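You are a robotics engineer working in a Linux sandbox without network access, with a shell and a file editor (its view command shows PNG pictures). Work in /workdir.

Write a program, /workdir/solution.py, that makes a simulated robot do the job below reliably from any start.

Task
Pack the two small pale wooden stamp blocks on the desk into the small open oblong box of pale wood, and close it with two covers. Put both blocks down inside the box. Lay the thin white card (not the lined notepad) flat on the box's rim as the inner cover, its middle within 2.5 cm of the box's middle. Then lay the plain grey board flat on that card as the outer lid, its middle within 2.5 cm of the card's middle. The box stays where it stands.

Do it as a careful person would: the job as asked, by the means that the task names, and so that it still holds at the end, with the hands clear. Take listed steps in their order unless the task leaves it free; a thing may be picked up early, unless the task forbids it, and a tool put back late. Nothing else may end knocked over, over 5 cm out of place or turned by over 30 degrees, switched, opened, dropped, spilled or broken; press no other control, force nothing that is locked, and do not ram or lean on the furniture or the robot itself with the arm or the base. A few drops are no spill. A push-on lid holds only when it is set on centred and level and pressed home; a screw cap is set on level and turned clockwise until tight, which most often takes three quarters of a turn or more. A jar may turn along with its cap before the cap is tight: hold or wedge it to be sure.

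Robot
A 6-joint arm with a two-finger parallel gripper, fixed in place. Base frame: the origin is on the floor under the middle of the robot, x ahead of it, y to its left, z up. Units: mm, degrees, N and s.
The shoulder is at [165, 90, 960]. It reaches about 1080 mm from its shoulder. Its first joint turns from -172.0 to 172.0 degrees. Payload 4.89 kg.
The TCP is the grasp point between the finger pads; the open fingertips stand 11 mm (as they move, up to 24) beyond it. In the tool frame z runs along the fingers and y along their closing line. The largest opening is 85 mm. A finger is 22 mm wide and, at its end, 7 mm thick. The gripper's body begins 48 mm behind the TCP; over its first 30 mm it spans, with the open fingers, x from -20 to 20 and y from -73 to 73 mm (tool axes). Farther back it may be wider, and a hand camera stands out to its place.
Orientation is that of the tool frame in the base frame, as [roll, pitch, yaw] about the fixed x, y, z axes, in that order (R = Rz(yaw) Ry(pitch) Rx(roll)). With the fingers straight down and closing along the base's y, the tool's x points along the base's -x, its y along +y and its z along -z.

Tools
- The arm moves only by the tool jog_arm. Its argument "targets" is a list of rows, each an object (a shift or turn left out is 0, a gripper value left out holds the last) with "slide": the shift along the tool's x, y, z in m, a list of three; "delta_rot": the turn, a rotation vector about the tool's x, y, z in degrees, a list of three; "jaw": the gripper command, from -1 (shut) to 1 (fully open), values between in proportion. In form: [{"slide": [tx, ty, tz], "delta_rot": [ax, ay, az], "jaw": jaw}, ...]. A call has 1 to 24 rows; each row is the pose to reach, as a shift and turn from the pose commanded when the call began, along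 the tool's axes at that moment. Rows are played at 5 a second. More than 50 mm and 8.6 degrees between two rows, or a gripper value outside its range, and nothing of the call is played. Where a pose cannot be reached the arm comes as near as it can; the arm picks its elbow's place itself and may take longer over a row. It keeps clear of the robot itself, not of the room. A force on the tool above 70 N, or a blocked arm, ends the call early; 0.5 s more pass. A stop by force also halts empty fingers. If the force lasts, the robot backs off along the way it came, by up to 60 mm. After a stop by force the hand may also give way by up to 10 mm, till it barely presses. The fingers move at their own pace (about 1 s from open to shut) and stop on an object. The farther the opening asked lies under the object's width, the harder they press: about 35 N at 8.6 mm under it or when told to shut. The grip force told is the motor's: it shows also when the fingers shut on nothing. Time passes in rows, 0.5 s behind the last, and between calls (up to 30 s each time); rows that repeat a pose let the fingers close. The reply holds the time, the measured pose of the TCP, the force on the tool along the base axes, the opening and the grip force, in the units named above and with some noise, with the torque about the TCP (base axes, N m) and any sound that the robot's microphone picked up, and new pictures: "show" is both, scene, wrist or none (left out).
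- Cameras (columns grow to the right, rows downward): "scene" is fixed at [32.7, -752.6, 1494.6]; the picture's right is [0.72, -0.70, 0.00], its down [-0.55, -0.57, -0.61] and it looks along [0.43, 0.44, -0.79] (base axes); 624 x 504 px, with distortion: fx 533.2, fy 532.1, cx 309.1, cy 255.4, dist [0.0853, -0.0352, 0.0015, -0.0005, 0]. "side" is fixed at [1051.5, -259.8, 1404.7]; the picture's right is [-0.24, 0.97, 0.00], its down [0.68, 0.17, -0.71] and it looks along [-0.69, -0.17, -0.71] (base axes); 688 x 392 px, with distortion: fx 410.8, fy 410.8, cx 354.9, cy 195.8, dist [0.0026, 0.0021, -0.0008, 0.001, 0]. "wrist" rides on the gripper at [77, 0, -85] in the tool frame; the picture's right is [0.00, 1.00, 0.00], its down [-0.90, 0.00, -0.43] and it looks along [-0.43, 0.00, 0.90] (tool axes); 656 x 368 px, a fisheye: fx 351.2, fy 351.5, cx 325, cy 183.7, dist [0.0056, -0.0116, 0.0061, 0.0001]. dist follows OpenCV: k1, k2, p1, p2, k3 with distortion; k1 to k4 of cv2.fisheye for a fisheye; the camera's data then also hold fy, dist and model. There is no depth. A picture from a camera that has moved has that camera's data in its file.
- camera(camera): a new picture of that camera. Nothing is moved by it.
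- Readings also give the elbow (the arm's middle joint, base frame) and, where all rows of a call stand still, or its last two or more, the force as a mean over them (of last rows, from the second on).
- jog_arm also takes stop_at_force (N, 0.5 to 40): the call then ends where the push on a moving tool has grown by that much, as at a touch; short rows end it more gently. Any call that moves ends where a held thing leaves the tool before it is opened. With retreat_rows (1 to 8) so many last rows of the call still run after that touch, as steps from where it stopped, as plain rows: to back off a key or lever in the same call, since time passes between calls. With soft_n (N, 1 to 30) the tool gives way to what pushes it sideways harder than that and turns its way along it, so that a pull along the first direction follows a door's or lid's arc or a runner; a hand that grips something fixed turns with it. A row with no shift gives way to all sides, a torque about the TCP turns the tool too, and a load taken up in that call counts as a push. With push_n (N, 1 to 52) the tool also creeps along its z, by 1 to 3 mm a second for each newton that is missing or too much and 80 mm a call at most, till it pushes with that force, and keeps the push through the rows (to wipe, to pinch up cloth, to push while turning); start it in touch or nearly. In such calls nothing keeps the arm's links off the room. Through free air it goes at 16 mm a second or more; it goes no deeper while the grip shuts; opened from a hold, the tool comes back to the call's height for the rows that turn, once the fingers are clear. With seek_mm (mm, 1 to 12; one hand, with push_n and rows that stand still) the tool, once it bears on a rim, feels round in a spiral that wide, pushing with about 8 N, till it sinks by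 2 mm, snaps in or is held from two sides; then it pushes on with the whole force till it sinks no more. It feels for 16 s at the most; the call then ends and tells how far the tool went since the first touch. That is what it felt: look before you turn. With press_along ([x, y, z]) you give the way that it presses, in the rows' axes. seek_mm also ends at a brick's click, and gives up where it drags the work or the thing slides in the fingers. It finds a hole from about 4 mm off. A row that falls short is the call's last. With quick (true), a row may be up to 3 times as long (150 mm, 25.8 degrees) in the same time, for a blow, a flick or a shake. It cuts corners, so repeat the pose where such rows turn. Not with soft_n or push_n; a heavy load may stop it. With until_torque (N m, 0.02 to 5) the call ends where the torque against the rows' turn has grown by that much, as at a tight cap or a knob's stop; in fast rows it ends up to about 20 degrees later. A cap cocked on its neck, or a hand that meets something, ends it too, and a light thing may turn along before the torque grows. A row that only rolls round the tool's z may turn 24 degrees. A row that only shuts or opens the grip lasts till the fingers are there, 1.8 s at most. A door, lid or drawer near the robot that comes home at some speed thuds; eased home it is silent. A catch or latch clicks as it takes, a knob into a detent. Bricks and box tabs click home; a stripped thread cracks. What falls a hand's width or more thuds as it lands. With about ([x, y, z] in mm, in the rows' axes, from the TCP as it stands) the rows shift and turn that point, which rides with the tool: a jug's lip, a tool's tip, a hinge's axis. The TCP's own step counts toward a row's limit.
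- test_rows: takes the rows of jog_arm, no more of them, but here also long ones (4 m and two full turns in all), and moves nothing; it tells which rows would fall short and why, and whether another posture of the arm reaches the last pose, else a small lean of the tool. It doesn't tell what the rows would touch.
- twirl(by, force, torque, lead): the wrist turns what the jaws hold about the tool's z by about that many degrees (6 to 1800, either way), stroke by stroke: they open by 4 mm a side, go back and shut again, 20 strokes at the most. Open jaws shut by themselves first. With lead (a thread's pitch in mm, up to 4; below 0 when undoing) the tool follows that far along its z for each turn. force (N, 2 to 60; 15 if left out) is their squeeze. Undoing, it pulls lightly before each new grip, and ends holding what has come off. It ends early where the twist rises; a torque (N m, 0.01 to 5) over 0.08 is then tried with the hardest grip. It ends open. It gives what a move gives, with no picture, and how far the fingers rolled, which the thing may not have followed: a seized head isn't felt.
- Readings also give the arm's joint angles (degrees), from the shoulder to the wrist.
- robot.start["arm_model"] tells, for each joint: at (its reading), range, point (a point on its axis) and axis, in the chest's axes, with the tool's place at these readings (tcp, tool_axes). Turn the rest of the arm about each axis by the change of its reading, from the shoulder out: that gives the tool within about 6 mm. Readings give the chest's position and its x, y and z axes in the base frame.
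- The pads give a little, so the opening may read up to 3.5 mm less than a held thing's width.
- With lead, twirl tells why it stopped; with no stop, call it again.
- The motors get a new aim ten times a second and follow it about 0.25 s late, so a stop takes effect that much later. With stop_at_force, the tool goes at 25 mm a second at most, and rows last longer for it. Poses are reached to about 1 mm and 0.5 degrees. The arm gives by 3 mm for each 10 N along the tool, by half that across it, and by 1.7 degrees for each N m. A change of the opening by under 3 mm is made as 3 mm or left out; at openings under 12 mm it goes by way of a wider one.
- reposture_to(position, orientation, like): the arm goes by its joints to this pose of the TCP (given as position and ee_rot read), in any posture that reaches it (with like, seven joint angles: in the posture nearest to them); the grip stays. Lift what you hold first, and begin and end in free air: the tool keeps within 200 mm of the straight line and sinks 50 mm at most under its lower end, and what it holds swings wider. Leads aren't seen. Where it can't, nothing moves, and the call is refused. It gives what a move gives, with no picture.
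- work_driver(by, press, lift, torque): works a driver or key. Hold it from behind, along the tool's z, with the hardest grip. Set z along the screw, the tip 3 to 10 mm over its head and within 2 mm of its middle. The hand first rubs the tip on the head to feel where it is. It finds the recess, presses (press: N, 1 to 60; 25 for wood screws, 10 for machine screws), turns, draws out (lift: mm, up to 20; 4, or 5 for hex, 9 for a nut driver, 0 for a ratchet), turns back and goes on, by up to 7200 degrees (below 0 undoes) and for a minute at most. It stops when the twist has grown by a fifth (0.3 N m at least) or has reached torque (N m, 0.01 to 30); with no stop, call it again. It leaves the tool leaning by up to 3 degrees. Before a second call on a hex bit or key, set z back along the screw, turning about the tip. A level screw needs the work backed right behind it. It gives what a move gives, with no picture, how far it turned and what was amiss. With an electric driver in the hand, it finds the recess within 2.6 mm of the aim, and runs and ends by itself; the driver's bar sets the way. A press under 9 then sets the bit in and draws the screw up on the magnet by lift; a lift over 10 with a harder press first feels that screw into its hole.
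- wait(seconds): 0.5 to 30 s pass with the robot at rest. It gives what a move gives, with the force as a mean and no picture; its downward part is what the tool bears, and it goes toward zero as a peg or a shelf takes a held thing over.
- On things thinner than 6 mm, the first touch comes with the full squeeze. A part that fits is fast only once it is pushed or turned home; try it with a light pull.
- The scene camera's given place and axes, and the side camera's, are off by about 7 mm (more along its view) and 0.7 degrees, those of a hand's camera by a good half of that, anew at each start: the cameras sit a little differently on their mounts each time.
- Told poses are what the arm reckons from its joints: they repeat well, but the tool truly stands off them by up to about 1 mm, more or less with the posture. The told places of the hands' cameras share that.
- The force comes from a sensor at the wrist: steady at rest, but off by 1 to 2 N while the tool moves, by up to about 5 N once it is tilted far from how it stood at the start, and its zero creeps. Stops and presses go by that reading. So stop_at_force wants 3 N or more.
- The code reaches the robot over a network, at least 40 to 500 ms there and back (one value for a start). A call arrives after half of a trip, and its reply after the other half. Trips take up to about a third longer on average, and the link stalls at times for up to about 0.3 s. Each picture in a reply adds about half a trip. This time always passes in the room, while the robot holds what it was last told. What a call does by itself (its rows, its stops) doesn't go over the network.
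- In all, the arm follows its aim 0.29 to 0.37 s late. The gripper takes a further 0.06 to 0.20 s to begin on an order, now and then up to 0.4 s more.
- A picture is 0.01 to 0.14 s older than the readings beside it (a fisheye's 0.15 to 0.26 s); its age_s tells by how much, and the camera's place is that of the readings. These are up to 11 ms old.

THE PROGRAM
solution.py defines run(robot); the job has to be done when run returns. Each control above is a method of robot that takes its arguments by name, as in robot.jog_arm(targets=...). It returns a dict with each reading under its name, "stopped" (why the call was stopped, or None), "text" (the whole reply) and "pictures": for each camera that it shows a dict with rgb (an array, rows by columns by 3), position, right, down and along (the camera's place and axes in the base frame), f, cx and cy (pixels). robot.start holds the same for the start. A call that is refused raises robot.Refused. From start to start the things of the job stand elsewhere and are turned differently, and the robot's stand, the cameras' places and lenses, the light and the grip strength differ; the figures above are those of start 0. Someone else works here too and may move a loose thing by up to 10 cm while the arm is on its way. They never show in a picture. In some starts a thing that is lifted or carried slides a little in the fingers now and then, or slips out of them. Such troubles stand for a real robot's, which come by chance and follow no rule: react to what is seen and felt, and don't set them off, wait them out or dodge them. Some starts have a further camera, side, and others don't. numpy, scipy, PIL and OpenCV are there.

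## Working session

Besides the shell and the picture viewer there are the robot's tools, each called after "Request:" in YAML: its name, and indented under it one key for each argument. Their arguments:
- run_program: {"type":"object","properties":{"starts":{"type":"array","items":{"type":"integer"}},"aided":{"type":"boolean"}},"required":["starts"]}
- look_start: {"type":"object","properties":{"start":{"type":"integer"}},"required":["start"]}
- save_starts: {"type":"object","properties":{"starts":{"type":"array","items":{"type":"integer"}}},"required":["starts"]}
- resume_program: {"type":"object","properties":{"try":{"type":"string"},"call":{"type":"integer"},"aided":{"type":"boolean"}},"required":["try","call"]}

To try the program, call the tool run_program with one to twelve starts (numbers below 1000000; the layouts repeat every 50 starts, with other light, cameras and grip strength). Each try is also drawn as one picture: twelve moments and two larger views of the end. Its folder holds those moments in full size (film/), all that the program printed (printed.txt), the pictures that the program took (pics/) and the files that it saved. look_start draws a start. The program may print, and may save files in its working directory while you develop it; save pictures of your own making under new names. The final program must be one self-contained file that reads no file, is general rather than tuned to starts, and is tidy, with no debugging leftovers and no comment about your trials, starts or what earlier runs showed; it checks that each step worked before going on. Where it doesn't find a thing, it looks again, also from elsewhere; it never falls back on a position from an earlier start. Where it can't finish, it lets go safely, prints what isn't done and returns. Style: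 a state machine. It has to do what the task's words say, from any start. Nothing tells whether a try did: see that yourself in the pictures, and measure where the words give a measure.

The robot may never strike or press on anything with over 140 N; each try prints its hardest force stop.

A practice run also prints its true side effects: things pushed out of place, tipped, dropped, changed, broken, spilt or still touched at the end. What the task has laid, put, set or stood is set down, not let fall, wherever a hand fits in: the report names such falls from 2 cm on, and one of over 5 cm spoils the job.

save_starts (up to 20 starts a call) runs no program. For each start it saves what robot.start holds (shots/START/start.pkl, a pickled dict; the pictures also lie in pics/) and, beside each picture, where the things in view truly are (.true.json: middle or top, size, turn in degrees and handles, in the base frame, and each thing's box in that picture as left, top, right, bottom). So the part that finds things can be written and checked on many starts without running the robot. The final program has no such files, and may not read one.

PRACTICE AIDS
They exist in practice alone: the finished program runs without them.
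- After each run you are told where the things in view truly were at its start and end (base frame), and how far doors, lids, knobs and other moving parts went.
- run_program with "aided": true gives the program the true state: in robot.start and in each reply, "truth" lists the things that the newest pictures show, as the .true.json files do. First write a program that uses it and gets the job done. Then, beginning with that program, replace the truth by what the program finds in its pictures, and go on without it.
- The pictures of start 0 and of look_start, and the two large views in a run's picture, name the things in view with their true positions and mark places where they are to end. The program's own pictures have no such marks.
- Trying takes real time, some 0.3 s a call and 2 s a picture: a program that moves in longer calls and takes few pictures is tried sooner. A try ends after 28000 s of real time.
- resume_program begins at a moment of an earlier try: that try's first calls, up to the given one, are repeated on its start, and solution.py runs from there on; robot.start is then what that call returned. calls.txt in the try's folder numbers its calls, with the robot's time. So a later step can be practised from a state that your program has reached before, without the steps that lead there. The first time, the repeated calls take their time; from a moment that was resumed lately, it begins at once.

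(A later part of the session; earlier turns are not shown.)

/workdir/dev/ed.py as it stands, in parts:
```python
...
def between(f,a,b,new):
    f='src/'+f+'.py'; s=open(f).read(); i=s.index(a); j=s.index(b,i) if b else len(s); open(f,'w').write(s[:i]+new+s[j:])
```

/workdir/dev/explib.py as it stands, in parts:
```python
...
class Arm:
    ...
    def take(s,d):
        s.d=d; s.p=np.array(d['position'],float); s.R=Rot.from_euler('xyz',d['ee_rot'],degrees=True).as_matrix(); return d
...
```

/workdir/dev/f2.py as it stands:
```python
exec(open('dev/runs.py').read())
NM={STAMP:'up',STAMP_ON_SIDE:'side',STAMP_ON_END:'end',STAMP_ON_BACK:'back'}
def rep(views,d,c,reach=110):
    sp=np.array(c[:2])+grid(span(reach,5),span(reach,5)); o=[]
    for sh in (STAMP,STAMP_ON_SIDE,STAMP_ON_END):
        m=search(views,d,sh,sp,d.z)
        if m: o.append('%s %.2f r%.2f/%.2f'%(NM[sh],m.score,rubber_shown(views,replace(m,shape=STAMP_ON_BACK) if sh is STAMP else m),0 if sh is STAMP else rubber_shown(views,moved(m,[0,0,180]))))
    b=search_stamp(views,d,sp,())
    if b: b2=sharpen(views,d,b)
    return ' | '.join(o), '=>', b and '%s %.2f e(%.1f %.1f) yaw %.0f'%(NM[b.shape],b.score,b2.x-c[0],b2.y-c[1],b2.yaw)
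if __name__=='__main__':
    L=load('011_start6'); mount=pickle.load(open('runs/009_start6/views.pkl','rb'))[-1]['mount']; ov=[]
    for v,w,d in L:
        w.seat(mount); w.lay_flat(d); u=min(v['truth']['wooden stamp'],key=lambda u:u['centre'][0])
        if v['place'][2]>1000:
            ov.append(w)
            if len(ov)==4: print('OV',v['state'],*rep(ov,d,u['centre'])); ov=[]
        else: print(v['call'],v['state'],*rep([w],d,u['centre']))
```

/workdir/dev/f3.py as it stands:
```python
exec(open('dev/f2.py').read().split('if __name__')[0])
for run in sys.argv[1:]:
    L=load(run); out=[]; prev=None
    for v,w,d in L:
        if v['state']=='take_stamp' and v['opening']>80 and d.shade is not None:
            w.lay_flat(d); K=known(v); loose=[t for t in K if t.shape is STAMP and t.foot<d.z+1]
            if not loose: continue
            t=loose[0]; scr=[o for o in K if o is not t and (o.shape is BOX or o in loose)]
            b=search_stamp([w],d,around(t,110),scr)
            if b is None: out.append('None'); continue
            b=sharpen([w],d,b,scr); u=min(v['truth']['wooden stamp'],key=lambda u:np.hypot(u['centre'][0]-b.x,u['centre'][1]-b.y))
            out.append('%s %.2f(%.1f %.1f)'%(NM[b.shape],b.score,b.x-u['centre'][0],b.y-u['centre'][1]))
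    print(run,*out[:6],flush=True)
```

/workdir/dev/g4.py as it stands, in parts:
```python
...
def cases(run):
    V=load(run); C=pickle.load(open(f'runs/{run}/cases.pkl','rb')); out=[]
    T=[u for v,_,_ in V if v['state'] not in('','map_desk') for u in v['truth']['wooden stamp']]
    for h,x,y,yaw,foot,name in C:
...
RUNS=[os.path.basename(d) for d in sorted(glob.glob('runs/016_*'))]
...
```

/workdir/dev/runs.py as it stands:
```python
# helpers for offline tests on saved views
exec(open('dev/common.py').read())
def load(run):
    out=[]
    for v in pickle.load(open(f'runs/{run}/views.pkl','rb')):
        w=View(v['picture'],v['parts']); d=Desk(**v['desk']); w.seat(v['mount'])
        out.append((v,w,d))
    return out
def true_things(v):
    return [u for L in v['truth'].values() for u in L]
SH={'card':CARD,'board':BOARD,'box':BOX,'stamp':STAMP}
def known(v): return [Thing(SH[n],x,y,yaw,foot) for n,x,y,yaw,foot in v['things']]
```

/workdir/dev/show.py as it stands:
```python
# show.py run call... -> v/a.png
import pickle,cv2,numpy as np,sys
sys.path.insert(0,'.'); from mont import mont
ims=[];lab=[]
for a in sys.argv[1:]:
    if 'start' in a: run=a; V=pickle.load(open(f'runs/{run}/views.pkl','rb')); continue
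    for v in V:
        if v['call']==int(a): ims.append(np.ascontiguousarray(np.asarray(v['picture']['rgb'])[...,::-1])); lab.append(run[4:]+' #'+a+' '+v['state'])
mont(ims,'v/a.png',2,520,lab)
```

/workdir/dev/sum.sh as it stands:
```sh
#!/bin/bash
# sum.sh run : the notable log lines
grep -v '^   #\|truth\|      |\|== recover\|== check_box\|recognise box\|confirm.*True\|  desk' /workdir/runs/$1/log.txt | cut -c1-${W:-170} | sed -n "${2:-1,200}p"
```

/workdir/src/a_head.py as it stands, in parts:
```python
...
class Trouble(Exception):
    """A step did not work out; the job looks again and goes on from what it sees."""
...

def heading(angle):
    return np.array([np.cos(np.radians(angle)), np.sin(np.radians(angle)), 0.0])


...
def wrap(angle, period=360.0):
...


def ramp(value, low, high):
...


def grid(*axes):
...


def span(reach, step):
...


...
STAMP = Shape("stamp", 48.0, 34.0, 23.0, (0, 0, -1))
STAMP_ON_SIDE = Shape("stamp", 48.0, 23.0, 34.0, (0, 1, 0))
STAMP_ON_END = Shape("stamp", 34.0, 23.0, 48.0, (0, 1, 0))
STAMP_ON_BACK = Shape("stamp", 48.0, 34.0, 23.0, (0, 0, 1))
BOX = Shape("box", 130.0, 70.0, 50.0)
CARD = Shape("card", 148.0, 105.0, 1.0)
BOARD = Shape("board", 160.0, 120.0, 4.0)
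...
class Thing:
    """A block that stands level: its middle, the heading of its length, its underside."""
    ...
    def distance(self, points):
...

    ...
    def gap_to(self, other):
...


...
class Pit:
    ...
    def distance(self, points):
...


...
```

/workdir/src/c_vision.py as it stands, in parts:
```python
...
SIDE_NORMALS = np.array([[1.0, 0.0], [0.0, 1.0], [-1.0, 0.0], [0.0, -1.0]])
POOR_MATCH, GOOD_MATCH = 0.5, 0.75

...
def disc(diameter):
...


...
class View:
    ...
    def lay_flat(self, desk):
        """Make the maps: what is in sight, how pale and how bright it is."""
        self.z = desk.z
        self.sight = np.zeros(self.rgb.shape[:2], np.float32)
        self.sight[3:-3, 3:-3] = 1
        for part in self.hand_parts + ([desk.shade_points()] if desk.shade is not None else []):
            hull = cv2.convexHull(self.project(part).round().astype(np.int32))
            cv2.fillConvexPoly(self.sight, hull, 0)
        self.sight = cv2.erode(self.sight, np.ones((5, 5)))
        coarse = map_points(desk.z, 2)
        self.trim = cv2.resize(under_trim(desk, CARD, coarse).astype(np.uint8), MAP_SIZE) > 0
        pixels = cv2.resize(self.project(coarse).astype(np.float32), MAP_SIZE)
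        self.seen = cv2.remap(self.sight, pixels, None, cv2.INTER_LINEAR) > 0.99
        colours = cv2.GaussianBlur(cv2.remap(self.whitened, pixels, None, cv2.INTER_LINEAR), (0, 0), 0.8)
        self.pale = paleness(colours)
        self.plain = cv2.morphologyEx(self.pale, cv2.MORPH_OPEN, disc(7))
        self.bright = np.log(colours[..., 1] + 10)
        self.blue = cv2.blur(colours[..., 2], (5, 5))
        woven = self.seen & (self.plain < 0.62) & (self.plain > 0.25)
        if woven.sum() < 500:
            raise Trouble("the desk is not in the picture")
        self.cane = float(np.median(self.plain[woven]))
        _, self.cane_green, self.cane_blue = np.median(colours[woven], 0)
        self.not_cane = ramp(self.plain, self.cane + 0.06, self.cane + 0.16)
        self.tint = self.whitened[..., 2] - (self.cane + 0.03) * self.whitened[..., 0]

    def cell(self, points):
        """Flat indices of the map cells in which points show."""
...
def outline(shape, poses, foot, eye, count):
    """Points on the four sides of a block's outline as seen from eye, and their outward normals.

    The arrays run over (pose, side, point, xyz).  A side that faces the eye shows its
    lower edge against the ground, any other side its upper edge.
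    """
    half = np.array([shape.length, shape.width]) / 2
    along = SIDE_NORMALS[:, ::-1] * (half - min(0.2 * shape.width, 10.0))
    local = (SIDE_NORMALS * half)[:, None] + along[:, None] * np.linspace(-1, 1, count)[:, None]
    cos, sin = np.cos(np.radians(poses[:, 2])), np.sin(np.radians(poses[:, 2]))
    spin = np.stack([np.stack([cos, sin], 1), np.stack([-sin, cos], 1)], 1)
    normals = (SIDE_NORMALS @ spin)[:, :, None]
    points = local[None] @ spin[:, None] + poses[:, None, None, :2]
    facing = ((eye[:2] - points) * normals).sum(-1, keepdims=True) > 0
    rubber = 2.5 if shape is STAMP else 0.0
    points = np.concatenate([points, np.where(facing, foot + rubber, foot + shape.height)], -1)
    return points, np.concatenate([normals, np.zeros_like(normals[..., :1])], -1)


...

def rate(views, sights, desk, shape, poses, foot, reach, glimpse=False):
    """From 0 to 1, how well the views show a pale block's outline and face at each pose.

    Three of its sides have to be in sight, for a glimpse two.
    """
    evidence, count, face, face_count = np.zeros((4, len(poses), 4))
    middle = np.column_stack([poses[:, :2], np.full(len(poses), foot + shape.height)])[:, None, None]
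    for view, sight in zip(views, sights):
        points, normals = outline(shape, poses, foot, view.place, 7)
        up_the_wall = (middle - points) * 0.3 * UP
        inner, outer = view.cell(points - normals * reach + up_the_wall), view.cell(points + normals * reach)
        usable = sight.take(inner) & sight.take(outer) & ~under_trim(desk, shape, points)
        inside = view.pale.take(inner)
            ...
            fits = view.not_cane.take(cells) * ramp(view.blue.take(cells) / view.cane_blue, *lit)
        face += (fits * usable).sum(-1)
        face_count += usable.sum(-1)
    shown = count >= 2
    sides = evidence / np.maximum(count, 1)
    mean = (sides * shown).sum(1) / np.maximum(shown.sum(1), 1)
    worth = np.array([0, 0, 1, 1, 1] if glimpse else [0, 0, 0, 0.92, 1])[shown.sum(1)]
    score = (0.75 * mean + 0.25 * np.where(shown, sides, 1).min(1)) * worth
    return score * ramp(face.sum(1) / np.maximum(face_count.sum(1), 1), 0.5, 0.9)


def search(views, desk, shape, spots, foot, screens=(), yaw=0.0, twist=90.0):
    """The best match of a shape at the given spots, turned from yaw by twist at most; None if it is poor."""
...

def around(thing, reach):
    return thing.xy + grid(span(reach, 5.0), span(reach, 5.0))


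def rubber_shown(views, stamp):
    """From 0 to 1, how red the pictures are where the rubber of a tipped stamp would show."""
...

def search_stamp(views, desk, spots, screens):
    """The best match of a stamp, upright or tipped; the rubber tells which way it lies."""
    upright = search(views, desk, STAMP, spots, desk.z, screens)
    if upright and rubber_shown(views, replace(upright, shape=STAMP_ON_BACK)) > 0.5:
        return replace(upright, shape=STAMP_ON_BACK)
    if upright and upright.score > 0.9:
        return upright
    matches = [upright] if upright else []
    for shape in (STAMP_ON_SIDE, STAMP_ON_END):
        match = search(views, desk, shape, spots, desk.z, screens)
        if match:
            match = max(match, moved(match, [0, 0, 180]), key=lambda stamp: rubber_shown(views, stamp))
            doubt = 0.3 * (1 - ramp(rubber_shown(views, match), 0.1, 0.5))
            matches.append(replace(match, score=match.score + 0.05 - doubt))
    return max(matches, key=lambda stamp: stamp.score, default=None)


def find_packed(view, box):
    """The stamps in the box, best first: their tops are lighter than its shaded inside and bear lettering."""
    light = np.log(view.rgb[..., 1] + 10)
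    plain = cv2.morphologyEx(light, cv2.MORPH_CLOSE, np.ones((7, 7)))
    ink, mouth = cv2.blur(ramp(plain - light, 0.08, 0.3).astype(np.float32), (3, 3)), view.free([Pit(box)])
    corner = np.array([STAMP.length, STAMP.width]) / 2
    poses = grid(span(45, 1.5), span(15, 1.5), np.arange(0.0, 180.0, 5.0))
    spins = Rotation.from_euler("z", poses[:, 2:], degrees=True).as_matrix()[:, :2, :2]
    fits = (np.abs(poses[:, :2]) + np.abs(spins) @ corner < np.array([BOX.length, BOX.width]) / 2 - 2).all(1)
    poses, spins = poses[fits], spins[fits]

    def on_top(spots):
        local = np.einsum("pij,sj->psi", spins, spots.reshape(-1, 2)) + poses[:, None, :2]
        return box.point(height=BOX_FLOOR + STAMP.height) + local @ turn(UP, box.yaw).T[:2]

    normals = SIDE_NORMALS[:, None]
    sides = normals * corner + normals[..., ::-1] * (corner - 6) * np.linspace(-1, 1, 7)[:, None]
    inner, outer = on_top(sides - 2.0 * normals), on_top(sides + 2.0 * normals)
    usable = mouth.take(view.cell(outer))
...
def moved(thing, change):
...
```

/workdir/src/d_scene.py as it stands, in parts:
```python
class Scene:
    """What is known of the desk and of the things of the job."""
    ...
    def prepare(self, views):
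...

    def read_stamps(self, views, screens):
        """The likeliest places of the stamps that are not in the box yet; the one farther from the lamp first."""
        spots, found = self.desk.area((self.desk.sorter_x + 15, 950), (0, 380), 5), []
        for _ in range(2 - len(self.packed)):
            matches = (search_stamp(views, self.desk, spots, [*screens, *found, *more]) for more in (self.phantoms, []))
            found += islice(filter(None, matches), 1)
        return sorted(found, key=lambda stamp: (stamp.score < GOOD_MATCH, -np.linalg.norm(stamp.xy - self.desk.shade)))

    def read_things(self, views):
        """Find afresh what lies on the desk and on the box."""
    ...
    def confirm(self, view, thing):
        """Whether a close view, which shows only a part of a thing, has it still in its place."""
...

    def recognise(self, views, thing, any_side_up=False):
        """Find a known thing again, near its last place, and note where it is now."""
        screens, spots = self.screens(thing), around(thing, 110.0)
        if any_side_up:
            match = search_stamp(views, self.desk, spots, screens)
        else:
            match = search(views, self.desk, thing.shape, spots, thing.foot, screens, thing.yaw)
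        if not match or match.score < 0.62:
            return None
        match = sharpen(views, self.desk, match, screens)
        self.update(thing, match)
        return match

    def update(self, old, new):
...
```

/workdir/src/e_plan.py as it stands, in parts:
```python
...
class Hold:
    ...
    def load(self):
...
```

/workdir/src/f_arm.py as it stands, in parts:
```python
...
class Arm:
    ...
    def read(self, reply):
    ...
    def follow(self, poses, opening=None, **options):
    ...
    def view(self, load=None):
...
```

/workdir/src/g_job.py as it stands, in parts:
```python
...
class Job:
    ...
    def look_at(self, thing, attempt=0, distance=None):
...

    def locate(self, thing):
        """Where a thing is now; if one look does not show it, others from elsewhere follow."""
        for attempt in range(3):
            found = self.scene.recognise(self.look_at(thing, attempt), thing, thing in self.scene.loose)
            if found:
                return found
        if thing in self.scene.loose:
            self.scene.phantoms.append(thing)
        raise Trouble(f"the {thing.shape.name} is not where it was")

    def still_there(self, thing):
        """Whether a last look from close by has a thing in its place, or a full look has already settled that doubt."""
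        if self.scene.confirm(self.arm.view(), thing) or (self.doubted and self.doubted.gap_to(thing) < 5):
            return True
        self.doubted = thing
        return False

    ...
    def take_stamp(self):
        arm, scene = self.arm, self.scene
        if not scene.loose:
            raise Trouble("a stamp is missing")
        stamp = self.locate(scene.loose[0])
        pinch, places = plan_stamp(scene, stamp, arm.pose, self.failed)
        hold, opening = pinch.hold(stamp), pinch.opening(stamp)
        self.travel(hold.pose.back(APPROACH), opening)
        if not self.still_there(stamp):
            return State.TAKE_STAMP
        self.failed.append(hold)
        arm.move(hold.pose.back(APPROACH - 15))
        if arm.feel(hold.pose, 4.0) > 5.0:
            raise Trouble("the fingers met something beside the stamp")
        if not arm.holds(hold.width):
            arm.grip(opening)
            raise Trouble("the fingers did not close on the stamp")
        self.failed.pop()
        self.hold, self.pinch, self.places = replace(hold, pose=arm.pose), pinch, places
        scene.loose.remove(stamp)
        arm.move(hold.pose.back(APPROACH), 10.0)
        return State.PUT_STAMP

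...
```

View /workdir/v/a.png

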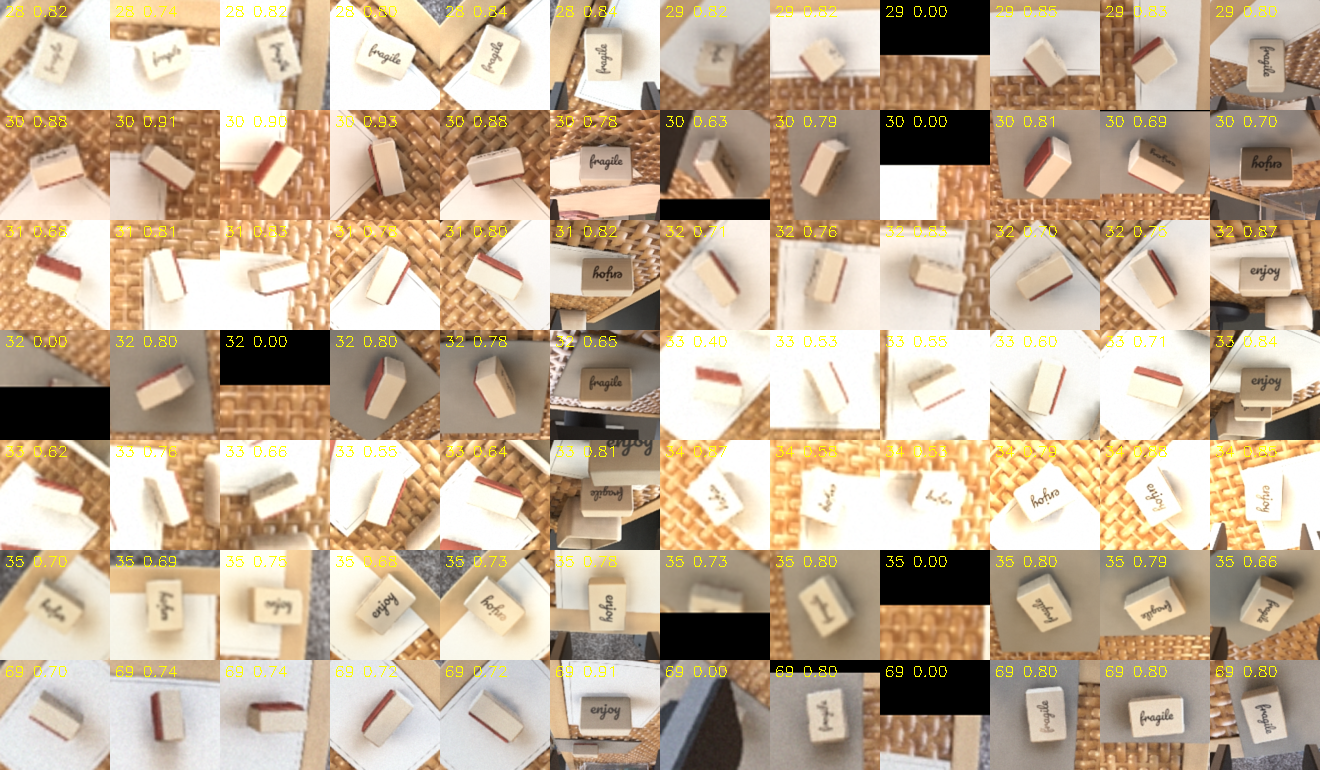

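```bash
cd /workdir && python3 - <<'E'
import sys; sys.path.insert(0,'dev'); from ed import *
sub('c_vision','''        self.blue = cv2.blur(colours[..., 2], (5, 5))
''','''        self.blue = cv2.blur(colours[..., 2], (5, 5))
        self.rubber = cv2.dilate(cv2.remap(self.red, pixels, None, cv2.INTER_LINEAR), disc(5))
''')
sub('c_vision','''def rate(views,''','''def markings(view, shape, poses, foot):
    """From 0 to 1, how well the lettering or the rubber shows on a stamp's top at each pose."""
    flank = shape.width / 2 - (5.0 if shape is STAMP else 1.0)
    local = grid([-flank, -3.0, 0.0, 3.0, flank], np.linspace(-0.3, 0.3, 11) * shape.length)[:, ::-1]
    spots = np.einsum("pij,sj->psi", spins(poses[:, 2]), local) + poses[:, None, :2]
    cells = view.cell(np.insert(spots, 2, foot + shape.height, -1)).reshape(-1, 5, 11)
    light, red = view.bright.take(cells).mean(-1), view.rubber.take(cells).mean(-1)
    if shape is STAMP:
        return np.maximum(ramp(light[:, ::4].min(1) - light[:, 1:4].mean(1), 0.02, 0.10), red.min(1))
    return ramp(red[:, ::4].max(1), 0.1, 0.6)


def rate(views,''')
sub('c_vision','''    Three of its sides have to be in sight, for a glimpse two.
''','''    Three of its sides have to be in sight, for a glimpse two.  A stamp on a cover
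    shows little outline, so there its markings count as well.
''')
sub('c_vision','''    return score * ramp(face.sum(1)''','''    if shape.rubber and foot > desk.z + 0.5:
        marked = np.sort([markings(view, shape, poses, foot) for view in views], 0)[-2:].mean(0)
        score += (1 - score) * 0.6 * marked
    return score * ramp(face.sum(1)''')
sub('c_vision','''    cos, sin = np.cos(np.radians(poses[:, 2])), np.sin(np.radians(poses[:, 2]))
    spin = np.stack([np.stack([cos, sin], 1), np.stack([-sin, cos], 1)], 1)
''','''    spin = spins(-poses[:, 2])
''')
sub('c_vision','''    spins = Rotation.from_euler("z", poses[:, 2:], degrees=True).as_matrix()[:, :2, :2]
    fits = (np.abs(poses[:, :2]) + np.abs(spins) @ corner < np.array([BOX.length, BOX.width]) / 2 - 2).all(1)
    poses, spins = poses[fits], spins[fits]
''','''    reach = np.abs(poses[:, :2]) + np.abs(spins(poses[:, 2])) @ corner
    poses = poses[(reach < np.array([BOX.length, BOX.width]) / 2 - 2).all(1)]
''')
sub('c_vision','''np.einsum("pij,sj->psi", spins, spots.reshape(-1, 2))''','''np.einsum("pij,sj->psi", spins(poses[:, 2]), spots.reshape(-1, 2))''')
sub('a_head','''def heading(angle):''','''def spins(angles):
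    """The matrices that turn level points (x, y) by each of the angles."""
    cos, sin = np.cos(np.radians(angles)), np.sin(np.radians(angles))
    return np.stack([np.stack([cos, -sin], 1), np.stack([sin, cos], 1)], 1)


def heading(angle):''')
between('c_vision','def search_stamp(','def find_packed','''def search_stamp(views, desk, spots, foot, screens):
    """The best match of a stamp, upright or tipped; the rubber tells which way it lies."""
    upright = search(views, desk, STAMP, spots, foot, screens)
    if upright and rubber_shown(views, replace(upright, shape=STAMP_ON_BACK)) > 0.5:
        return replace(upright, shape=STAMP_ON_BACK)
    if upright and upright.score > 0.9:
        return upright
    matches = [upright] if upright else []
    for shape in (STAMP_ON_SIDE, STAMP_ON_END):
        match = search(views, desk, shape, spots, foot, screens)
        if match:
            match = max(match, moved(match, [0, 0, 180]), key=lambda stamp: rubber_shown(views, stamp))
            doubt = 0.3 * (1 - ramp(rubber_shown(views, match), 0.1, 0.5))
            matches.append(replace(match, score=match.score + 0.05 - doubt))
    return best_of(matches)


''')
sub('c_vision','''def around(thing, reach):''','''def best_of(matches):
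    return max(filter(None, matches), key=lambda thing: thing.score, default=None)


def around(thing, reach):''')
sub('d_scene','''    def read_stamps(self''','''    def seek_stamp(self, views, spots, screens):
        """The best match of a stamp on the desk, or on a cover that lies there."""
        level = np.insert(spots, 2, self.desk.z, 1)
        grounds = [(spots, self.desk.z)] + [(spots[cover.distance(level) < 20], cover.top) for cover in self.lying.values()]
        return best_of(search_stamp(views, self.desk, part, foot, screens) for part, foot in grounds if len(part))

    def read_stamps(self''')
sub('d_scene','search_stamp(views, self.desk, spots, [*screens, *found, *more])','self.seek_stamp(views, spots, [*screens, *found, *more])')
sub('d_scene','search_stamp(views, self.desk, spots, screens)','self.seek_stamp(views, spots, screens)')
E
cat > dev/g5.py <<'E'
# full recognition on the cover cases
exec(open('dev/g4.py').read().split("if __name__")[0])
NM={STAMP:'up',STAMP_ON_SIDE:'side',STAMP_ON_END:'end',STAMP_ON_BACK:'back'}
def mkscene(v,d):
    s=Scene(); s.desk=d; s.mount=v['mount']; K=known(v); s.box=[t for t in K if t.shape is BOX][0]
    s.lying={t.shape:t for t in K if t.shape in(CARD,BOARD)}; s.packed=[t for t in K if t.shape is STAMP and t.gap_to(s.box)<50]; return s
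def show(m,t):
    if not m: return 'None'
    return '%s%s %.2f(%.0f %.0f %.0f)'%('' if m.shape is t.shape and m.gap_to(t)<5 else '!!',NM[m.shape],m.score,m.x-t.x,m.y-t.y,wrap(m.yaw-t.yaw,180 if t.shape is STAMP else 360))
if __name__=='__main__':
  for run in sys.argv[1:] or RUNS+['015_start17','015_start19','015_start24']:
    if run[:3]=='016': V,C=cases(run); ov=[x for x in V if x[0]['state']=='OV']
    else:
        V=load(run); k={'17':(71,80,STAMP,470,-571,95),'19':(40,49,STAMP,484,-502,100),'24':(41,51,STAMP_ON_BACK,544,-464,2)}[run[-2:]]
        ov=[x for x in V if k[0]<=x[0]['call']<=k[1]][:5]; C=[(Thing(k[2],*k[3:],736),'card')]; V=[]
    s=mkscene(ov[0][0],ov[0][2]); t0=time.time(); s.read_things(s.prepare([x[1] for x in ov]))
    print(run,'%.0fs'%(time.time()-t0),[(k.name,round(c.score,2)) for k,c in s.lying.items()],['%s %.2f (%.0f %.0f)'%(NM[m.shape],m.score,m.x,m.y) for m in s.loose])
    for n,(t,name) in enumerate(C):
        m=min(s.loose,key=t.gap_to); out=['   ',name,NM[t.shape],'OV',show(m,t)]
        for v,w,d in V:
            if v['state']=='close%d'%n:
                keep=list(s.loose); r=s.recognise(s.prepare([w]),m,True); out+=['|',show(r,t)]; s.loose=keep
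            if v['state']=='confirm%d'%n and r: s.update(m,r); out+=['confirm',s.confirm(w,r)]; s.update(r,m)
        print(*out,flush=True)
E
python3 dev/g5.py
```

```text
016_start28 23s [('board', 0.98), ('card', 0.86)] ['up 0.97 (270 -586)', 'up 0.90 (552 -516)']
    card up OV up 0.90(-2 3 -1) | up 0.92(-1 2 1) | up 0.93(-1 2 -1) confirm True
016_start29 24s [('board', 0.9), ('card', 0.88)] ['up 0.96 (595 -667)', 'up 0.68 (273 -537)']
    card end OV !!up 0.68(-12 -2 -53) | end 0.91(-1 -3 0) | end 0.98(2 -4 -3) confirm True
016_start30 29s [('board', 0.98), ('card', 0.88)] ['side 0.97 (501 -541)', 'up 0.75 (483 -549)']
    card side OV side 0.97(0 1 -2) | None | None
    board side OV !!up 0.75(331 -13 -79) | None | None
016_start31 31s [('board', 0.98), ('card', 0.91)] ['side 0.84 (441 -464)', 'up 0.99 (621 -580)']
    card side OV side 0.84(3 3 0) | side 0.82(-0 2 10) | side 0.96(0 2 2) confirm True
016_start32 25s [('board', 0.98), ('card', 0.94)] ['side 0.96 (155 -610)', 'side 0.80 (550 -513)']
    card side OV side 0.80(-0 -0 1) | side 0.93(-4 1 0) | side 0.95(-2 1 0) confirm True
    board side OV side 0.96(-1 1 -4) | side 0.97(-1 0 0) | side 0.96(-0 -1 5) confirm False
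016_start33 27s [('board', 0.88), ('card', 0.85)] ['side 0.84 (519 -543)', 'side 0.87 (586 -518)']
    card side OV !!side 0.84(5 -5 -22) | !!end 0.91(1 3 0) | side 0.93(1 -0 1) confirm True
    card side OV side 0.87(-0 2 -13) | side 0.79(0 1 -0) | !!end 0.92(2 -2 -8) confirm False
016_start34 23s [('board', 0.99), ('card', 0.89)] ['up 1.00 (448 -496)', 'up 0.82 (574 -471)']
    card up OV up 0.82(-2 3 -0) | up 0.91(-3 2 2) | up 0.95(-1 1 0) confirm True
016_start35 23s [('board', 0.95), ('card', 0.89)] ['up 0.92 (138 -572)', 'up 0.87 (412 -450)']
    card up OV up 0.87(-1 4 -3) | up 0.87(1 1 -0) | up 0.89(-3 0 -0) confirm True
    board up OV up 0.92(-3 2 -1) | up 0.92(0 0 0) | up 0.91(0 0 0) confirm True
016_start69 31s [('board', 0.88), ('card', 0.88)] ['up 0.92 (280 -421)', 'side 0.91 (470 -431)']
    card side OV side 0.91(-0 1 -0) | side 0.93(1 1 -0) | !!end 0.94(7 -1 0) confirm False
    board up OV up 0.92(1 -0 2) | up 0.92(1 1 1) | up 0.93(3 2 1) confirm True
015_start17 20s [('board', 0.98), ('card', 0.85)] ['up 0.80 (473 -574)']
    card up OV up 0.80(3 -3 0)
015_start19 32s [('board', 0.88), ('card', 0.8)] ['up 0.80 (484 -503)', 'up 0.89 (598 -480)']
    card up OV up 0.80(0 -1 2)
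015_start24 21s [('board', 0.95), ('card', 0.79)] ['up 0.90 (408 -566)', 'back 0.89 (546 -464)']
    card back OV back 0.89(2 0 -2)
```

```bash
cd /workdir && python3 - <<'E'
import sys; sys.path.insert(0,'dev'); from ed import *
between('c_vision','def markings(','def rate(','''def markings(view, sight, shape, poses, foot):
    """From 0 to 1, how well the lettering or the rubber shows on a stamp's top at each pose."""
    def mean(image, alongs, acrosses):
        spots = np.einsum("pij,sj->psi", spins(poses[:, 2]), grid(alongs, acrosses)) + poses[:, None, :2]
        cells = view.cell(np.insert(spots, 2, foot + shape.height, -1))
        return (image.take(cells) * sight.take(cells).all(1, keepdims=True)).mean(1)

    if shape is STAMP:
        line = span(15, 3)
        margin = np.minimum(mean(view.bright, line, [-12]), mean(view.bright, line, [12]))
        middle = mean(view.bright, line, span(3, 3))
        return np.maximum(ramp(margin - middle, 0.02, 0.10) * (middle > 0), mean(view.rubber, line, span(12, 12)))
    line, beyond = span(shape.length / 2 - 4, 3), np.array([-1, 1]) * (shape.length / 2 + 5)
    strips = [mean(view.rubber, line, [side]) - mean(view.rubber, beyond, [side]) for side in (-10.5, 10.5)]
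    return ramp(np.maximum(*strips), 0.1, 0.7)


''')
sub('c_vision','''        marked = np.sort([markings(view, shape, poses, foot) for view in views], 0)[-2:].mean(0)
        score += (1 - score) * 0.6 * marked
''','''        marked = [markings(view, sight, shape, poses, foot) for view, sight in zip(views, sights)]
        score += 0.3 * np.sort(marked, 0)[-2:].mean(0)
''')
sub('d_scene','''            found += islice(filter(None, matches), 1)
''','''            found += islice(filter(None, matches), 1)
            for stamp in found:
                spots = spots[np.linalg.norm(spots - stamp.xy, axis=1) > STAMP.width]
''')
E
python3 dev/g5.py
```

```text
016_start28 22s [('board', 0.98), ('card', 0.86)] ['up 0.97 (270 -586)', 'up 1.05 (552 -516)']
    card up OV up 1.05(-2 3 -1) | up 1.09(-1 2 1) | up 1.13(-1 2 -1) confirm True
016_start29 27s [('board', 0.9), ('card', 0.88)] ['up 0.96 (595 -667)', 'up 0.60 (288 -532)']
    card end OV !!up 0.60(3 3 -103) | end 1.12(-1 -3 0) | end 1.17(2 -4 -3) confirm True
016_start30 33s [('board', 0.98), ('card', 0.88)] ['side 1.10 (501 -541)', 'up 0.63 (135 -532)']
    card side OV side 1.10(0 1 -2) | side 1.28(0 1 -2) | side 1.20(1 1 -0) confirm True
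    board side OV !!up 0.63(-17 4 4) | side 1.16(1 1 -0) | side 0.77(4 -2 1) confirm False
016_start31 33s [('board', 0.98), ('card', 0.91)] ['side 0.88 (439 -466)', 'up 0.99 (621 -580)']
    card side OV side 0.88(1 1 15) | side 1.11(1 3 1) | !!up 0.92(-1 0 -2) confirm True
016_start32 26s [('board', 0.98), ('card', 0.94)] ['side 1.08 (155 -610)', 'side 0.80 (550 -513)']
    card side OV side 0.80(-0 -0 1) | side 1.05(-4 1 0) | side 1.11(-2 1 0) confirm True
    board side OV side 1.08(-1 1 -7) | side 1.15(-1 0 -0) | side 1.14(-0 -1 5) confirm False
016_start33 30s [('board', 0.88), ('card', 0.85)] ['side 0.80 (518 -537)', 'side 0.90 (587 -520)']
    card side OV side 0.80(4 1 -19) | !!end 0.99(1 3 0) | side 1.05(1 -0 1) confirm True
    card side OV side 0.90(1 -0 -16) | !!end 0.73(0 -1 6) | side 1.00(-1 0 3) confirm False
016_start34 26s [('board', 0.99), ('card', 0.89)] ['up 1.00 (448 -496)', 'up 0.87 (574 -471)']
    card up OV up 0.87(-2 3 -0) | up 1.09(-2 1 2) | up 1.17(-1 1 0) confirm True
016_start35 24s [('board', 0.95), ('card', 0.89)] ['up 1.10 (138 -572)', 'up 0.97 (412 -450)']
    card up OV up 0.97(-1 4 -3) | up 0.97(1 1 -0) | up 1.02(-3 0 -0) confirm True
    board up OV up 1.10(-3 2 -1) | up 1.10(0 0 0) | up 1.09(0 0 0) confirm True
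016_start69 32s [('board', 0.88), ('card', 0.88)] ['up 1.10 (280 -421)', 'side 1.00 (470 -431)']
    card side OV side 1.00(-0 1 -0) | side 1.05(1 1 -0) | !!end 1.09(7 -1 0) confirm False
    board up OV up 1.10(1 -0 2) | up 1.10(1 1 1) | up 1.11(3 2 1) confirm True
015_start17 20s [('board', 0.98), ('card', 0.85)] ['up 0.81 (473 -574)']
    card up OV up 0.81(3 -3 0)
015_start19 32s [('board', 0.88), ('card', 0.8)] ['up 0.79 (484 -503)', 'up 0.89 (598 -480)']
    card up OV up 0.79(0 -1 2)
015_start24 23s [('board', 0.95), ('card', 0.79)] ['up 0.90 (408 -566)', 'back 1.02 (546 -464)']
    card back OV back 1.02(2 0 -2)
```

```bash
cd /workdir && python3 - <<'E'
import sys; sys.path.insert(0,'dev'); from ed import *
sub('c_vision','''    line, beyond = span(shape.length / 2 - 4, 3), np.array([-1, 1]) * (shape.length / 2 + 5)
    strips = [mean(view.rubber, line, [side]) - mean(view.rubber, beyond, [side]) for side in (-10.5, 10.5)]
    return ramp(np.maximum(*strips), 0.1, 0.7)
''','''    line, beyond = span(shape.length / 2 - 4, 3), shape.length / 2 + 3
    strips = [mean(view.rubber, line, [side]) - np.maximum(*(mean(view.rubber, [end], [side]) for end in (-beyond, beyond)))
              for side in (-10.5, 10.5)]
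    return ramp(np.maximum(*strips), 0.1, 0.7)
''')
sub('c_vision','if upright and upright.score > 0.9:','if upright and upright.score > 0.9 and foot == desk.z:')
E
python3 - <<'E'
s=open('/workdir/dev/g5.py').read()
s=s.replace("        print(*out,flush=True)","        keep=list(s.loose); out+=['|| both',show(s.recognise(s.prepare([w for v,w,d in V if v['state']=='close%d'%n]),m,True),t)] if V else []; s.loose=keep\n        print(*out,flush=True)")
open('/workdir/dev/g5.py','w').write(s)
E
python3 dev/g5.py 016_start29 016_start30 016_start31 016_start32 016_start33 016_start69
```

```text
016_start29 23s [('board', 0.9), ('card', 0.88)] ['up 0.96 (595 -667)', 'up 0.60 (288 -532)']
    card end OV !!up 0.60(3 3 -103) | end 1.12(-1 -3 0) | end 1.17(2 -4 -3) confirm True || both end 1.18(1 -2 -1)
016_start30 30s [('board', 0.98), ('card', 0.88)] ['side 1.10 (501 -541)', 'up 0.63 (135 -532)']
    card side OV side 1.10(0 1 -2) | side 1.28(0 1 -2) | side 1.20(1 1 -0) confirm True || both side 1.23(1 2 -0)
    board side OV !!up 0.63(-17 4 4) | side 1.16(1 1 -0) | side 0.77(4 -2 1) confirm False || both side 1.01(1 1 -0)
016_start31 32s [('board', 0.98), ('card', 0.91)] ['side 0.88 (439 -466)', 'up 0.99 (621 -580)']
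    card side OV side 0.88(1 1 15) | side 0.99(-0 2 10) | side 1.14(0 2 2) confirm True || both side 1.13(0 2 3)
016_start32 27s [('board', 0.98), ('card', 0.94)] ['side 1.07 (155 -610)', 'side 0.80 (550 -513)']
    card side OV side 0.80(-0 -0 1) | side 1.05(-4 1 0) | side 1.11(-2 1 0) confirm True || both side 1.07(-2 1 4)
    board side OV side 1.07(-1 1 -7) | side 1.15(-1 0 -0) | side 1.14(-0 -1 5) confirm False || both side 1.11(-1 -0 -0)
016_start33 32s [('board', 0.88), ('card', 0.85)] ['side 0.78 (518 -535)', 'side 0.89 (586 -518)']
    card side OV side 0.78(4 3 -19) | !!end 0.84(-5 -1 1) | side 1.04(1 -0 1) confirm True || both side 0.95(-0 -0 9)
    card side OV side 0.89(-0 2 -13) | side 0.84(0 1 -0) | side 1.01(-1 0 3) confirm False || both side 0.93(0 1 -1)
016_start69 35s [('board', 0.88), ('card', 0.88)] ['up 1.10 (280 -421)', 'side 1.00 (470 -431)']
    card side OV side 1.00(-0 1 -0) | side 1.05(1 1 -0) | side 0.90(1 -2 -0) confirm True || both side 1.03(1 -2 -1)
    board up OV up 1.10(1 -0 2) | up 1.10(1 1 1) | up 1.11(3 2 1) confirm True || both up 1.10(1 1 1)
```

```bash
cd /workdir && python3 - <<'E'
import sys; sys.path.insert(0,'dev'); from ed import *
between('d_scene','    def seek_stamp(','    def read_stamps(','''    def seek_stamp(self, views, spots, screens):
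        """The best match of a stamp on the desk or, failing a sure one, on a cover that lies there."""
        matches = [search_stamp(views, self.desk, spots, self.desk.z, screens)]
        if not matches[0] or matches[0].score < SURE_MATCH:
            for cover in self.lying.values():
                near = spots[cover.distance(np.insert(spots, 2, cover.top, 1)) < 20]
                matches.append(search_stamp(views, self.desk, near, cover.top, screens))
        return best_of(matches)

''')
sub('c_vision','POOR_MATCH, GOOD_MATCH = 0.5, 0.75','POOR_MATCH, FAIR_MATCH, GOOD_MATCH, SURE_MATCH = 0.5, 0.62, 0.75, 0.9')
sub('c_vision','upright.score > 0.9 and','upright.score > SURE_MATCH and')
sub('d_scene','match.score < 0.62','match.score < FAIR_MATCH')
between('g_job','    def locate(','    def still_there','''    def locate(self, thing, first_attempt=0):
        """Where a thing is now; if one look does not show it, others from elsewhere follow."""
        scene = self.scene
        for attempt in range(first_attempt, first_attempt + 3):
            views = self.look_at(thing, attempt)
            found = scene.recognise(views, thing)
            if found in scene.loose and found.shape is not STAMP:   # it takes two views to tell how it is tipped
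                thing, found = found, scene.recognise(views + self.look_at(found, attempt + 1), found)
            if found:
                return found
        if thing in scene.loose:
            scene.phantoms.append(thing)
        raise Trouble(f"the {thing.shape.name} is not where it was")

''')
sub('g_job','stamp = self.locate(scene.loose[0])','stamp = self.locate(scene.loose[0], len(self.failed))')
sub('d_scene','def recognise(self, views, thing, any_side_up=False):','def recognise(self, views, thing):')
sub('d_scene','        if any_side_up:','        if thing in self.loose:')
E
sed -i 's/,m,True)/,m)/g' dev/g5.py
cat > dev/g6.py <<'E'
# phantoms: recognise around the notepad in the close views of 015_17/19
exec(open('dev/g5.py').read().split("if __name__")[0])
for run,lo in (('015_start17',82),('015_start19',77)):
    out=[]
    for v,w,d in load(run):
        if v['call']>lo and v['state']=='take_stamp' and v['opening']>80:
            s=mkscene(v,d); t=[k for k in known(v) if k.shape is STAMP and k.foot<737][0]; s.loose=[t]
            m=s.recognise(s.prepare([w]),t); out.append('-' if m is None else '%s %.2f (%.0f %.0f)'%(NM[m.shape],m.score,m.x,m.y))
    print(run,out)
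E
python3 dev/g6.py; python3 dev/f2.py | sed 's/.*=>//' | tr '\n' ';'
```

```text
Traceback (most recent call last):
  File "/workdir/dev/g6.py", line 2, in <module>
    exec(open('dev/g5.py').read().split("if __name__")[0])
    ~~~~^^^^^^^^^^^^^^^^^^^^^^^^^^^^^^^^^^^^^^^^^^^^^^^^^^
  File "<string>", line 2
    exec(open('dev/g4.py').read().split("
                                        ^
SyntaxError: unterminated string literal (detected at line 2)
Traceback (most recent call last):
  File "/workdir/dev/f2.py", line 17, in <module>
    if len(ov)==4: print('OV',v['state'],*rep(ov,d,u['centre'])); ov=[]
                                          ~~~^^^^^^^^^^^^^^^^^^
  File "/workdir/dev/f2.py", line 8, in rep
    b=search_stamp(views,d,sp,())
TypeError: search_stamp() missing 1 required positional argument: 'screens'
```

```bash
cd /workdir && sed -i "s/split(\"if __name__\")\[0\]/rsplit(\"if __name__\",1)[0]/" dev/g6.py && sed -i 's/search_stamp(views,d,sp,())/search_stamp(views,d,sp,d.z,())/' dev/f2.py && sed -i 's/search_stamp(\[w\],d,around(t,110),scr)/search_stamp([w],d,around(t,110),d.z,scr)/' dev/f3.py; python3 dev/g6.py; python3 dev/f2.py | sed 's/.*=>//' | tr '\n' ';'
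```

```text
015_start17 ['up 0.69 (564 -789)', 'up 0.63 (564 -791)', '-']
015_start19 ['-', '-', 'up 0.66 (614 -739)', '-', '-', '-', '-', '-', '-', 'up 0.68 (613 -740)', '-', '-', '-', '-', '-', 'up 0.64 (637 -735)']
 side 0.98 e(0.6 1.0) yaw 257; side 1.05 e(0.3 0.7) yaw 257; side 1.05 e(-0.3 1.7) yaw 257; side 1.05 e(-0.0 0.9) yaw 257; back 0.95 e(-1.1 2.3) yaw 76; back 0.77 e(-1.0 3.2) yaw 76; back 0.98 e(-0.5 2.5) yaw 75; back 0.99 e(-0.2 3.0) yaw 76; back 0.99 e(-0.0 2.6) yaw 76; end 1.01 e(0.0 0.3) yaw 169; end 0.65 e(0.9 3.1) yaw 167; end 1.04 e(-0.1 1.2) yaw 166; end 1.01 e(-0.1 1.3) yaw 165; end 0.82 e(0.5 1.6) yaw 164;
```

```bash
cd /workdir && python3 - <<'E'
import glob,re,collections
S=collections.defaultdict(list)
for f in sorted(glob.glob('runs/01[45]_start*/log.txt')+glob.glob('runs/009*/log.txt')):
    for l in open(f):
        m=re.match(r'  recognise (\w+) .*@.* s([\d.]+) e\((\S+) (\S+) (\S+)\)',l)
        if m and abs(float(m[3]))<12 and abs(float(m[4]))<12: S[m[1]].append((float(m[2]),f[5:-8]))
        elif m and not ('015_start17' in f or '015_start19' in f): print('far',f,l.strip())
for k,v in S.items(): print(k,len(v),sorted(v)[:7])
E
```

```text
far runs/009_start6/log.txt recognise stamp stamp@(111,-945,734,y-38) s0.80 e(-203.9 -403.8 65.8)
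far runs/009_start6/log.txt recognise stamp stamp@(117,-943,734,y-84) s0.81 e(-198.4 -402.2 19.7)
far runs/009_start6/log.txt recognise stamp stamp@(98,-947,734,y45) s0.80 e(-216.9 -406.3 -31.0)
far runs/009_start6/log.txt recognise stamp stamp@(113,-933,734,y57) s0.81 e(-201.9 -391.6 -19.4)
far runs/014_start3/log.txt recognise stamp (34.0,)stamp@(438,-589,735,y-89) s0.73 e(-101.0 -21.9 -35.8)
far runs/014_start3/log.txt recognise stamp (34.0,)stamp@(428,-587,735,y-16) s0.75 e(-110.7 -19.7 36.6)
far runs/014_start3/log.txt recognise stamp (34.0,)stamp@(505,-521,735,y9) s0.74 e(-33.7 45.5 62.1)
far runs/014_start3/log.txt recognise stamp (34.0,)stamp@(505,-520,735,y5) s0.79 e(-33.8 46.6 58.2)
far runs/014_start3/log.txt recognise stamp (34.0,)stamp@(511,-522,735,y0) s0.78 e(-27.7 44.6 53.3)
far runs/014_start3/log.txt recognise stamp (34.0,)stamp@(506,-520,735,y5) s0.77 e(-33.1 46.8 57.7)
far runs/014_start3/log.txt recognise stamp (34.0,)stamp@(505,-521,735,y9) s0.78 e(-33.7 45.5 62.3)
far runs/014_start3/log.txt recognise stamp (34.0,)stamp@(516,-520,735,y9) s0.75 e(-23.1 46.7 62.0)
far runs/014_start4/log.txt recognise stamp stamp@(427,-566,758,y5) s0.95 e(-12.2 -2.4 0.5)
far runs/014_start4/log.txt recognise stamp stamp@(427,-566,758,y5) s0.94 e(-12.0 -2.2 0.3)
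box 153 [(0.91, '009_start6'), (0.91, '009_start6'), (0.91, '009_start6'), (0.91, '009_start6'), (0.91, '009_start6'), (0.91, '009_start6'), (0.91, '009_start6')]
stamp 177 [(0.75, '009_start2'), (0.8, '009_start2'), (0.83, '015_start24'), (0.83, '015_start24'), (0.84, '015_start24'), (0.86, '014_start11'), (0.86, '015_start17')]
card 93 [(0.82, '009_start21'), (0.84, '009_start18'), (0.86, '009_start26'), (0.86, '014_start22'), (0.86, '015_start24'), (0.87, '009_start26'), (0.87, '014_start12')]
board 103 [(0.78, '009_start26'), (0.81, '014_start5'), (0.82, '014_start6'), (0.83, '009_start13'), (0.83, '014_start12'), (0.83, '015_start25'), (0.84, '014_start11')]
```

```bash
cd /workdir && sed -i 's/= 0.5, 0.62, 0.75, 0.9/= 0.5, 0.7, 0.75, 0.9/' src/c_vision.py && cat > dev/g7.py <<'E'
# re-run the stamp recognition of a run's close views
exec(open('dev/g5.py').read().rsplit("if __name__",1)[0])
for run in sys.argv[1:]:
    out=[]
    for v,w,d in load(run):
        if v['state']=='take_stamp' and v['opening']>80:
            s=mkscene(v,d); s.loose=[k for k in known(v) if k.shape is STAMP and k not in s.packed]; t=s.loose[0]
            m=s.recognise(s.prepare([w]),t)
            u=m and min(v['truth']['wooden stamp'],key=lambda u:np.hypot(u['centre'][0]-m.x,u['centre'][1]-m.y))
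            out.append('#%d '%v['call']+('-' if m is None else '%s%s %.2f (%.0f %.0f)'%(NM[m.shape],'*'*int(m.foot>d.z),m.score,m.x-u['centre'][0],m.y-u['centre'][1])))
    print(run,*out,flush=True)
E
python3 dev/g7.py 014_start3 009_start2 014_start11 015_start24; W=150 dev/sum.sh 014_start3 '14,26'
```

```text
014_start3 #24 up 1.00 (1 -0) #47 up 1.00 (0 0) #63 up 1.00 (-0 1) #78 up 1.00 (2 -1) #93 up 1.00 (-0 1) #108 up 1.00 (2 -1) #130 up 1.00 (1 -0) #153 side 1.05 (1 -0) #157 - #159 - #162 - #178 side 1.05 (0 -0) #182 - #184 - #187 - #204 side 1.05 (0 -0) #208 side 1.05 (0 -1) #212 side 1.05 (0 -0) #216 side 1.05 (0 -1) #220 side 1.05 (0 -1) #224 side 1.05 (0 -1)
009_start2 #24 up 1.00 (-2 2) #28 up 1.00 (-2 1) #51 up 1.00 (-2 2)
014_start11 #24 up 1.00 (-0 1) #47 up 1.00 (-1 2)
015_start24 #25 up 0.99 (3 2) #30 up 0.96 (2 2) #54 up 0.99 (2 2) #78 up 0.99 (2 1) #104 side 1.03 (1 3) #118 up 1.00 (2 2) #143 back* 1.14 (2 4) #148 back* 1.13 (1 1) #172 back* 1.10 (2 2) #187 side 1.04 (1 2) #201 up 0.99 (2 3)
  packed
== take_stamp call 45 t 139.9
  recognise stamp stamp@(680,-604,735,y-37) s1.00 e(0.2 0.1 0.1)
   plan_stamp Pinch(quarter=3, lean=49, shift=0.0, skew=-13, play=8, tumble=False)
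!! Trouble('there is no free way for the arm')
== survey call 47 t 143.3
  things box@(734,-498,735,y5) s0.91 e(0.8 -0.4 0.1) board@(254,-498,735,y-90) s0.90 e(-0.5 -0.3 0.0) card@(503,-469,735,y0) s0.87 e(0.6 -1.0 0.0) sta
  packed
== take_stamp call 61 t 194.7
  recognise stamp stamp@(680,-603,735,y-37) s1.00 e(-0.1 0.7 -0.3)
   plan_stamp Pinch(quarter=3, lean=49, shift=0.0, skew=-13, play=8, tumble=False)
!! Trouble('there is no free way for the arm')
== survey call 63 t 198.1
```

```bash
cd /workdir && sed -n '/== take_stamp call 151/,/== survey call 16/p' runs/014_start3/log.txt | cut -c1-150 | head -40; python3 dev/show.py 014_start3 153 157 159 208
```

```text
== take_stamp call 151 t 464.4
   #152 jog n10  t468 p[560.9, -591.3, 878.1] F[-0.5, 1.3, 0.7] w85.1 q[-59, 44, 66, 111, 89, -14] 
   #153 camera
  recognise stamp (34.0,)stamp@(540,-567,735,y-53) s1.05 e(0.5 -0.2 0.2)
   plan_stamp Pinch(quarter=3, lean=36, shift=0.0, skew=0.0, play=16.0, tumble=True)
   #154 jog n16  t472 p[498.8, -598.7, 823.8] F[-1.3, 1.7, 0.5] w64.4 q[-74, 47, 73, 106, 57, -116] 
   #155 camera
  recognise stamp (34.0,)stamp@(438,-589,735,y-89) s0.73 e(-101.0 -21.9 -35.8)
== take_stamp call 155 t 472.5
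   #156 jog n22  t478 p[437.5, -621.1, 878.9] F[-1.0, 0.5, -0.2] w85.1 q[-69, 38, 78, 116, 90, 20] 
   #157 camera
  recognise stamp None
   #158 jog n15  t482 p[470.2, -589.2, 878.9] F[-0.5, -0.1, 0.2] w85.1 q[-65, 37, 79, 116, 89, -65] 
   #159 camera
  recognise stamp None
   #160 jog n24  t488 p[430.3, -572.3, 878.8] F[-1.0, -0.6, 1.2] w85.1 q[-68, 32, 87, 120, 89, 97] 
   #161 jog n10  t491 p[415.7, -566.0, 879.1] F[-1.1, -0.2, 0.6] w85.1 q[-69, 31, 89, 120, 90, 155] 
   #162 camera
  recognise stamp None
!! Trouble('the stamp is not where it was')
== recover call 162 t 491.0
   #163 jog n2 {'stop_at_force': 15.0} t492 p[415.7, -566.0, 879.1] F[-1.2, 0.0, 0.5] w85.1 q[-69, 31, 89, 120, 90, 155] 
== survey call 163 t 492.4
```

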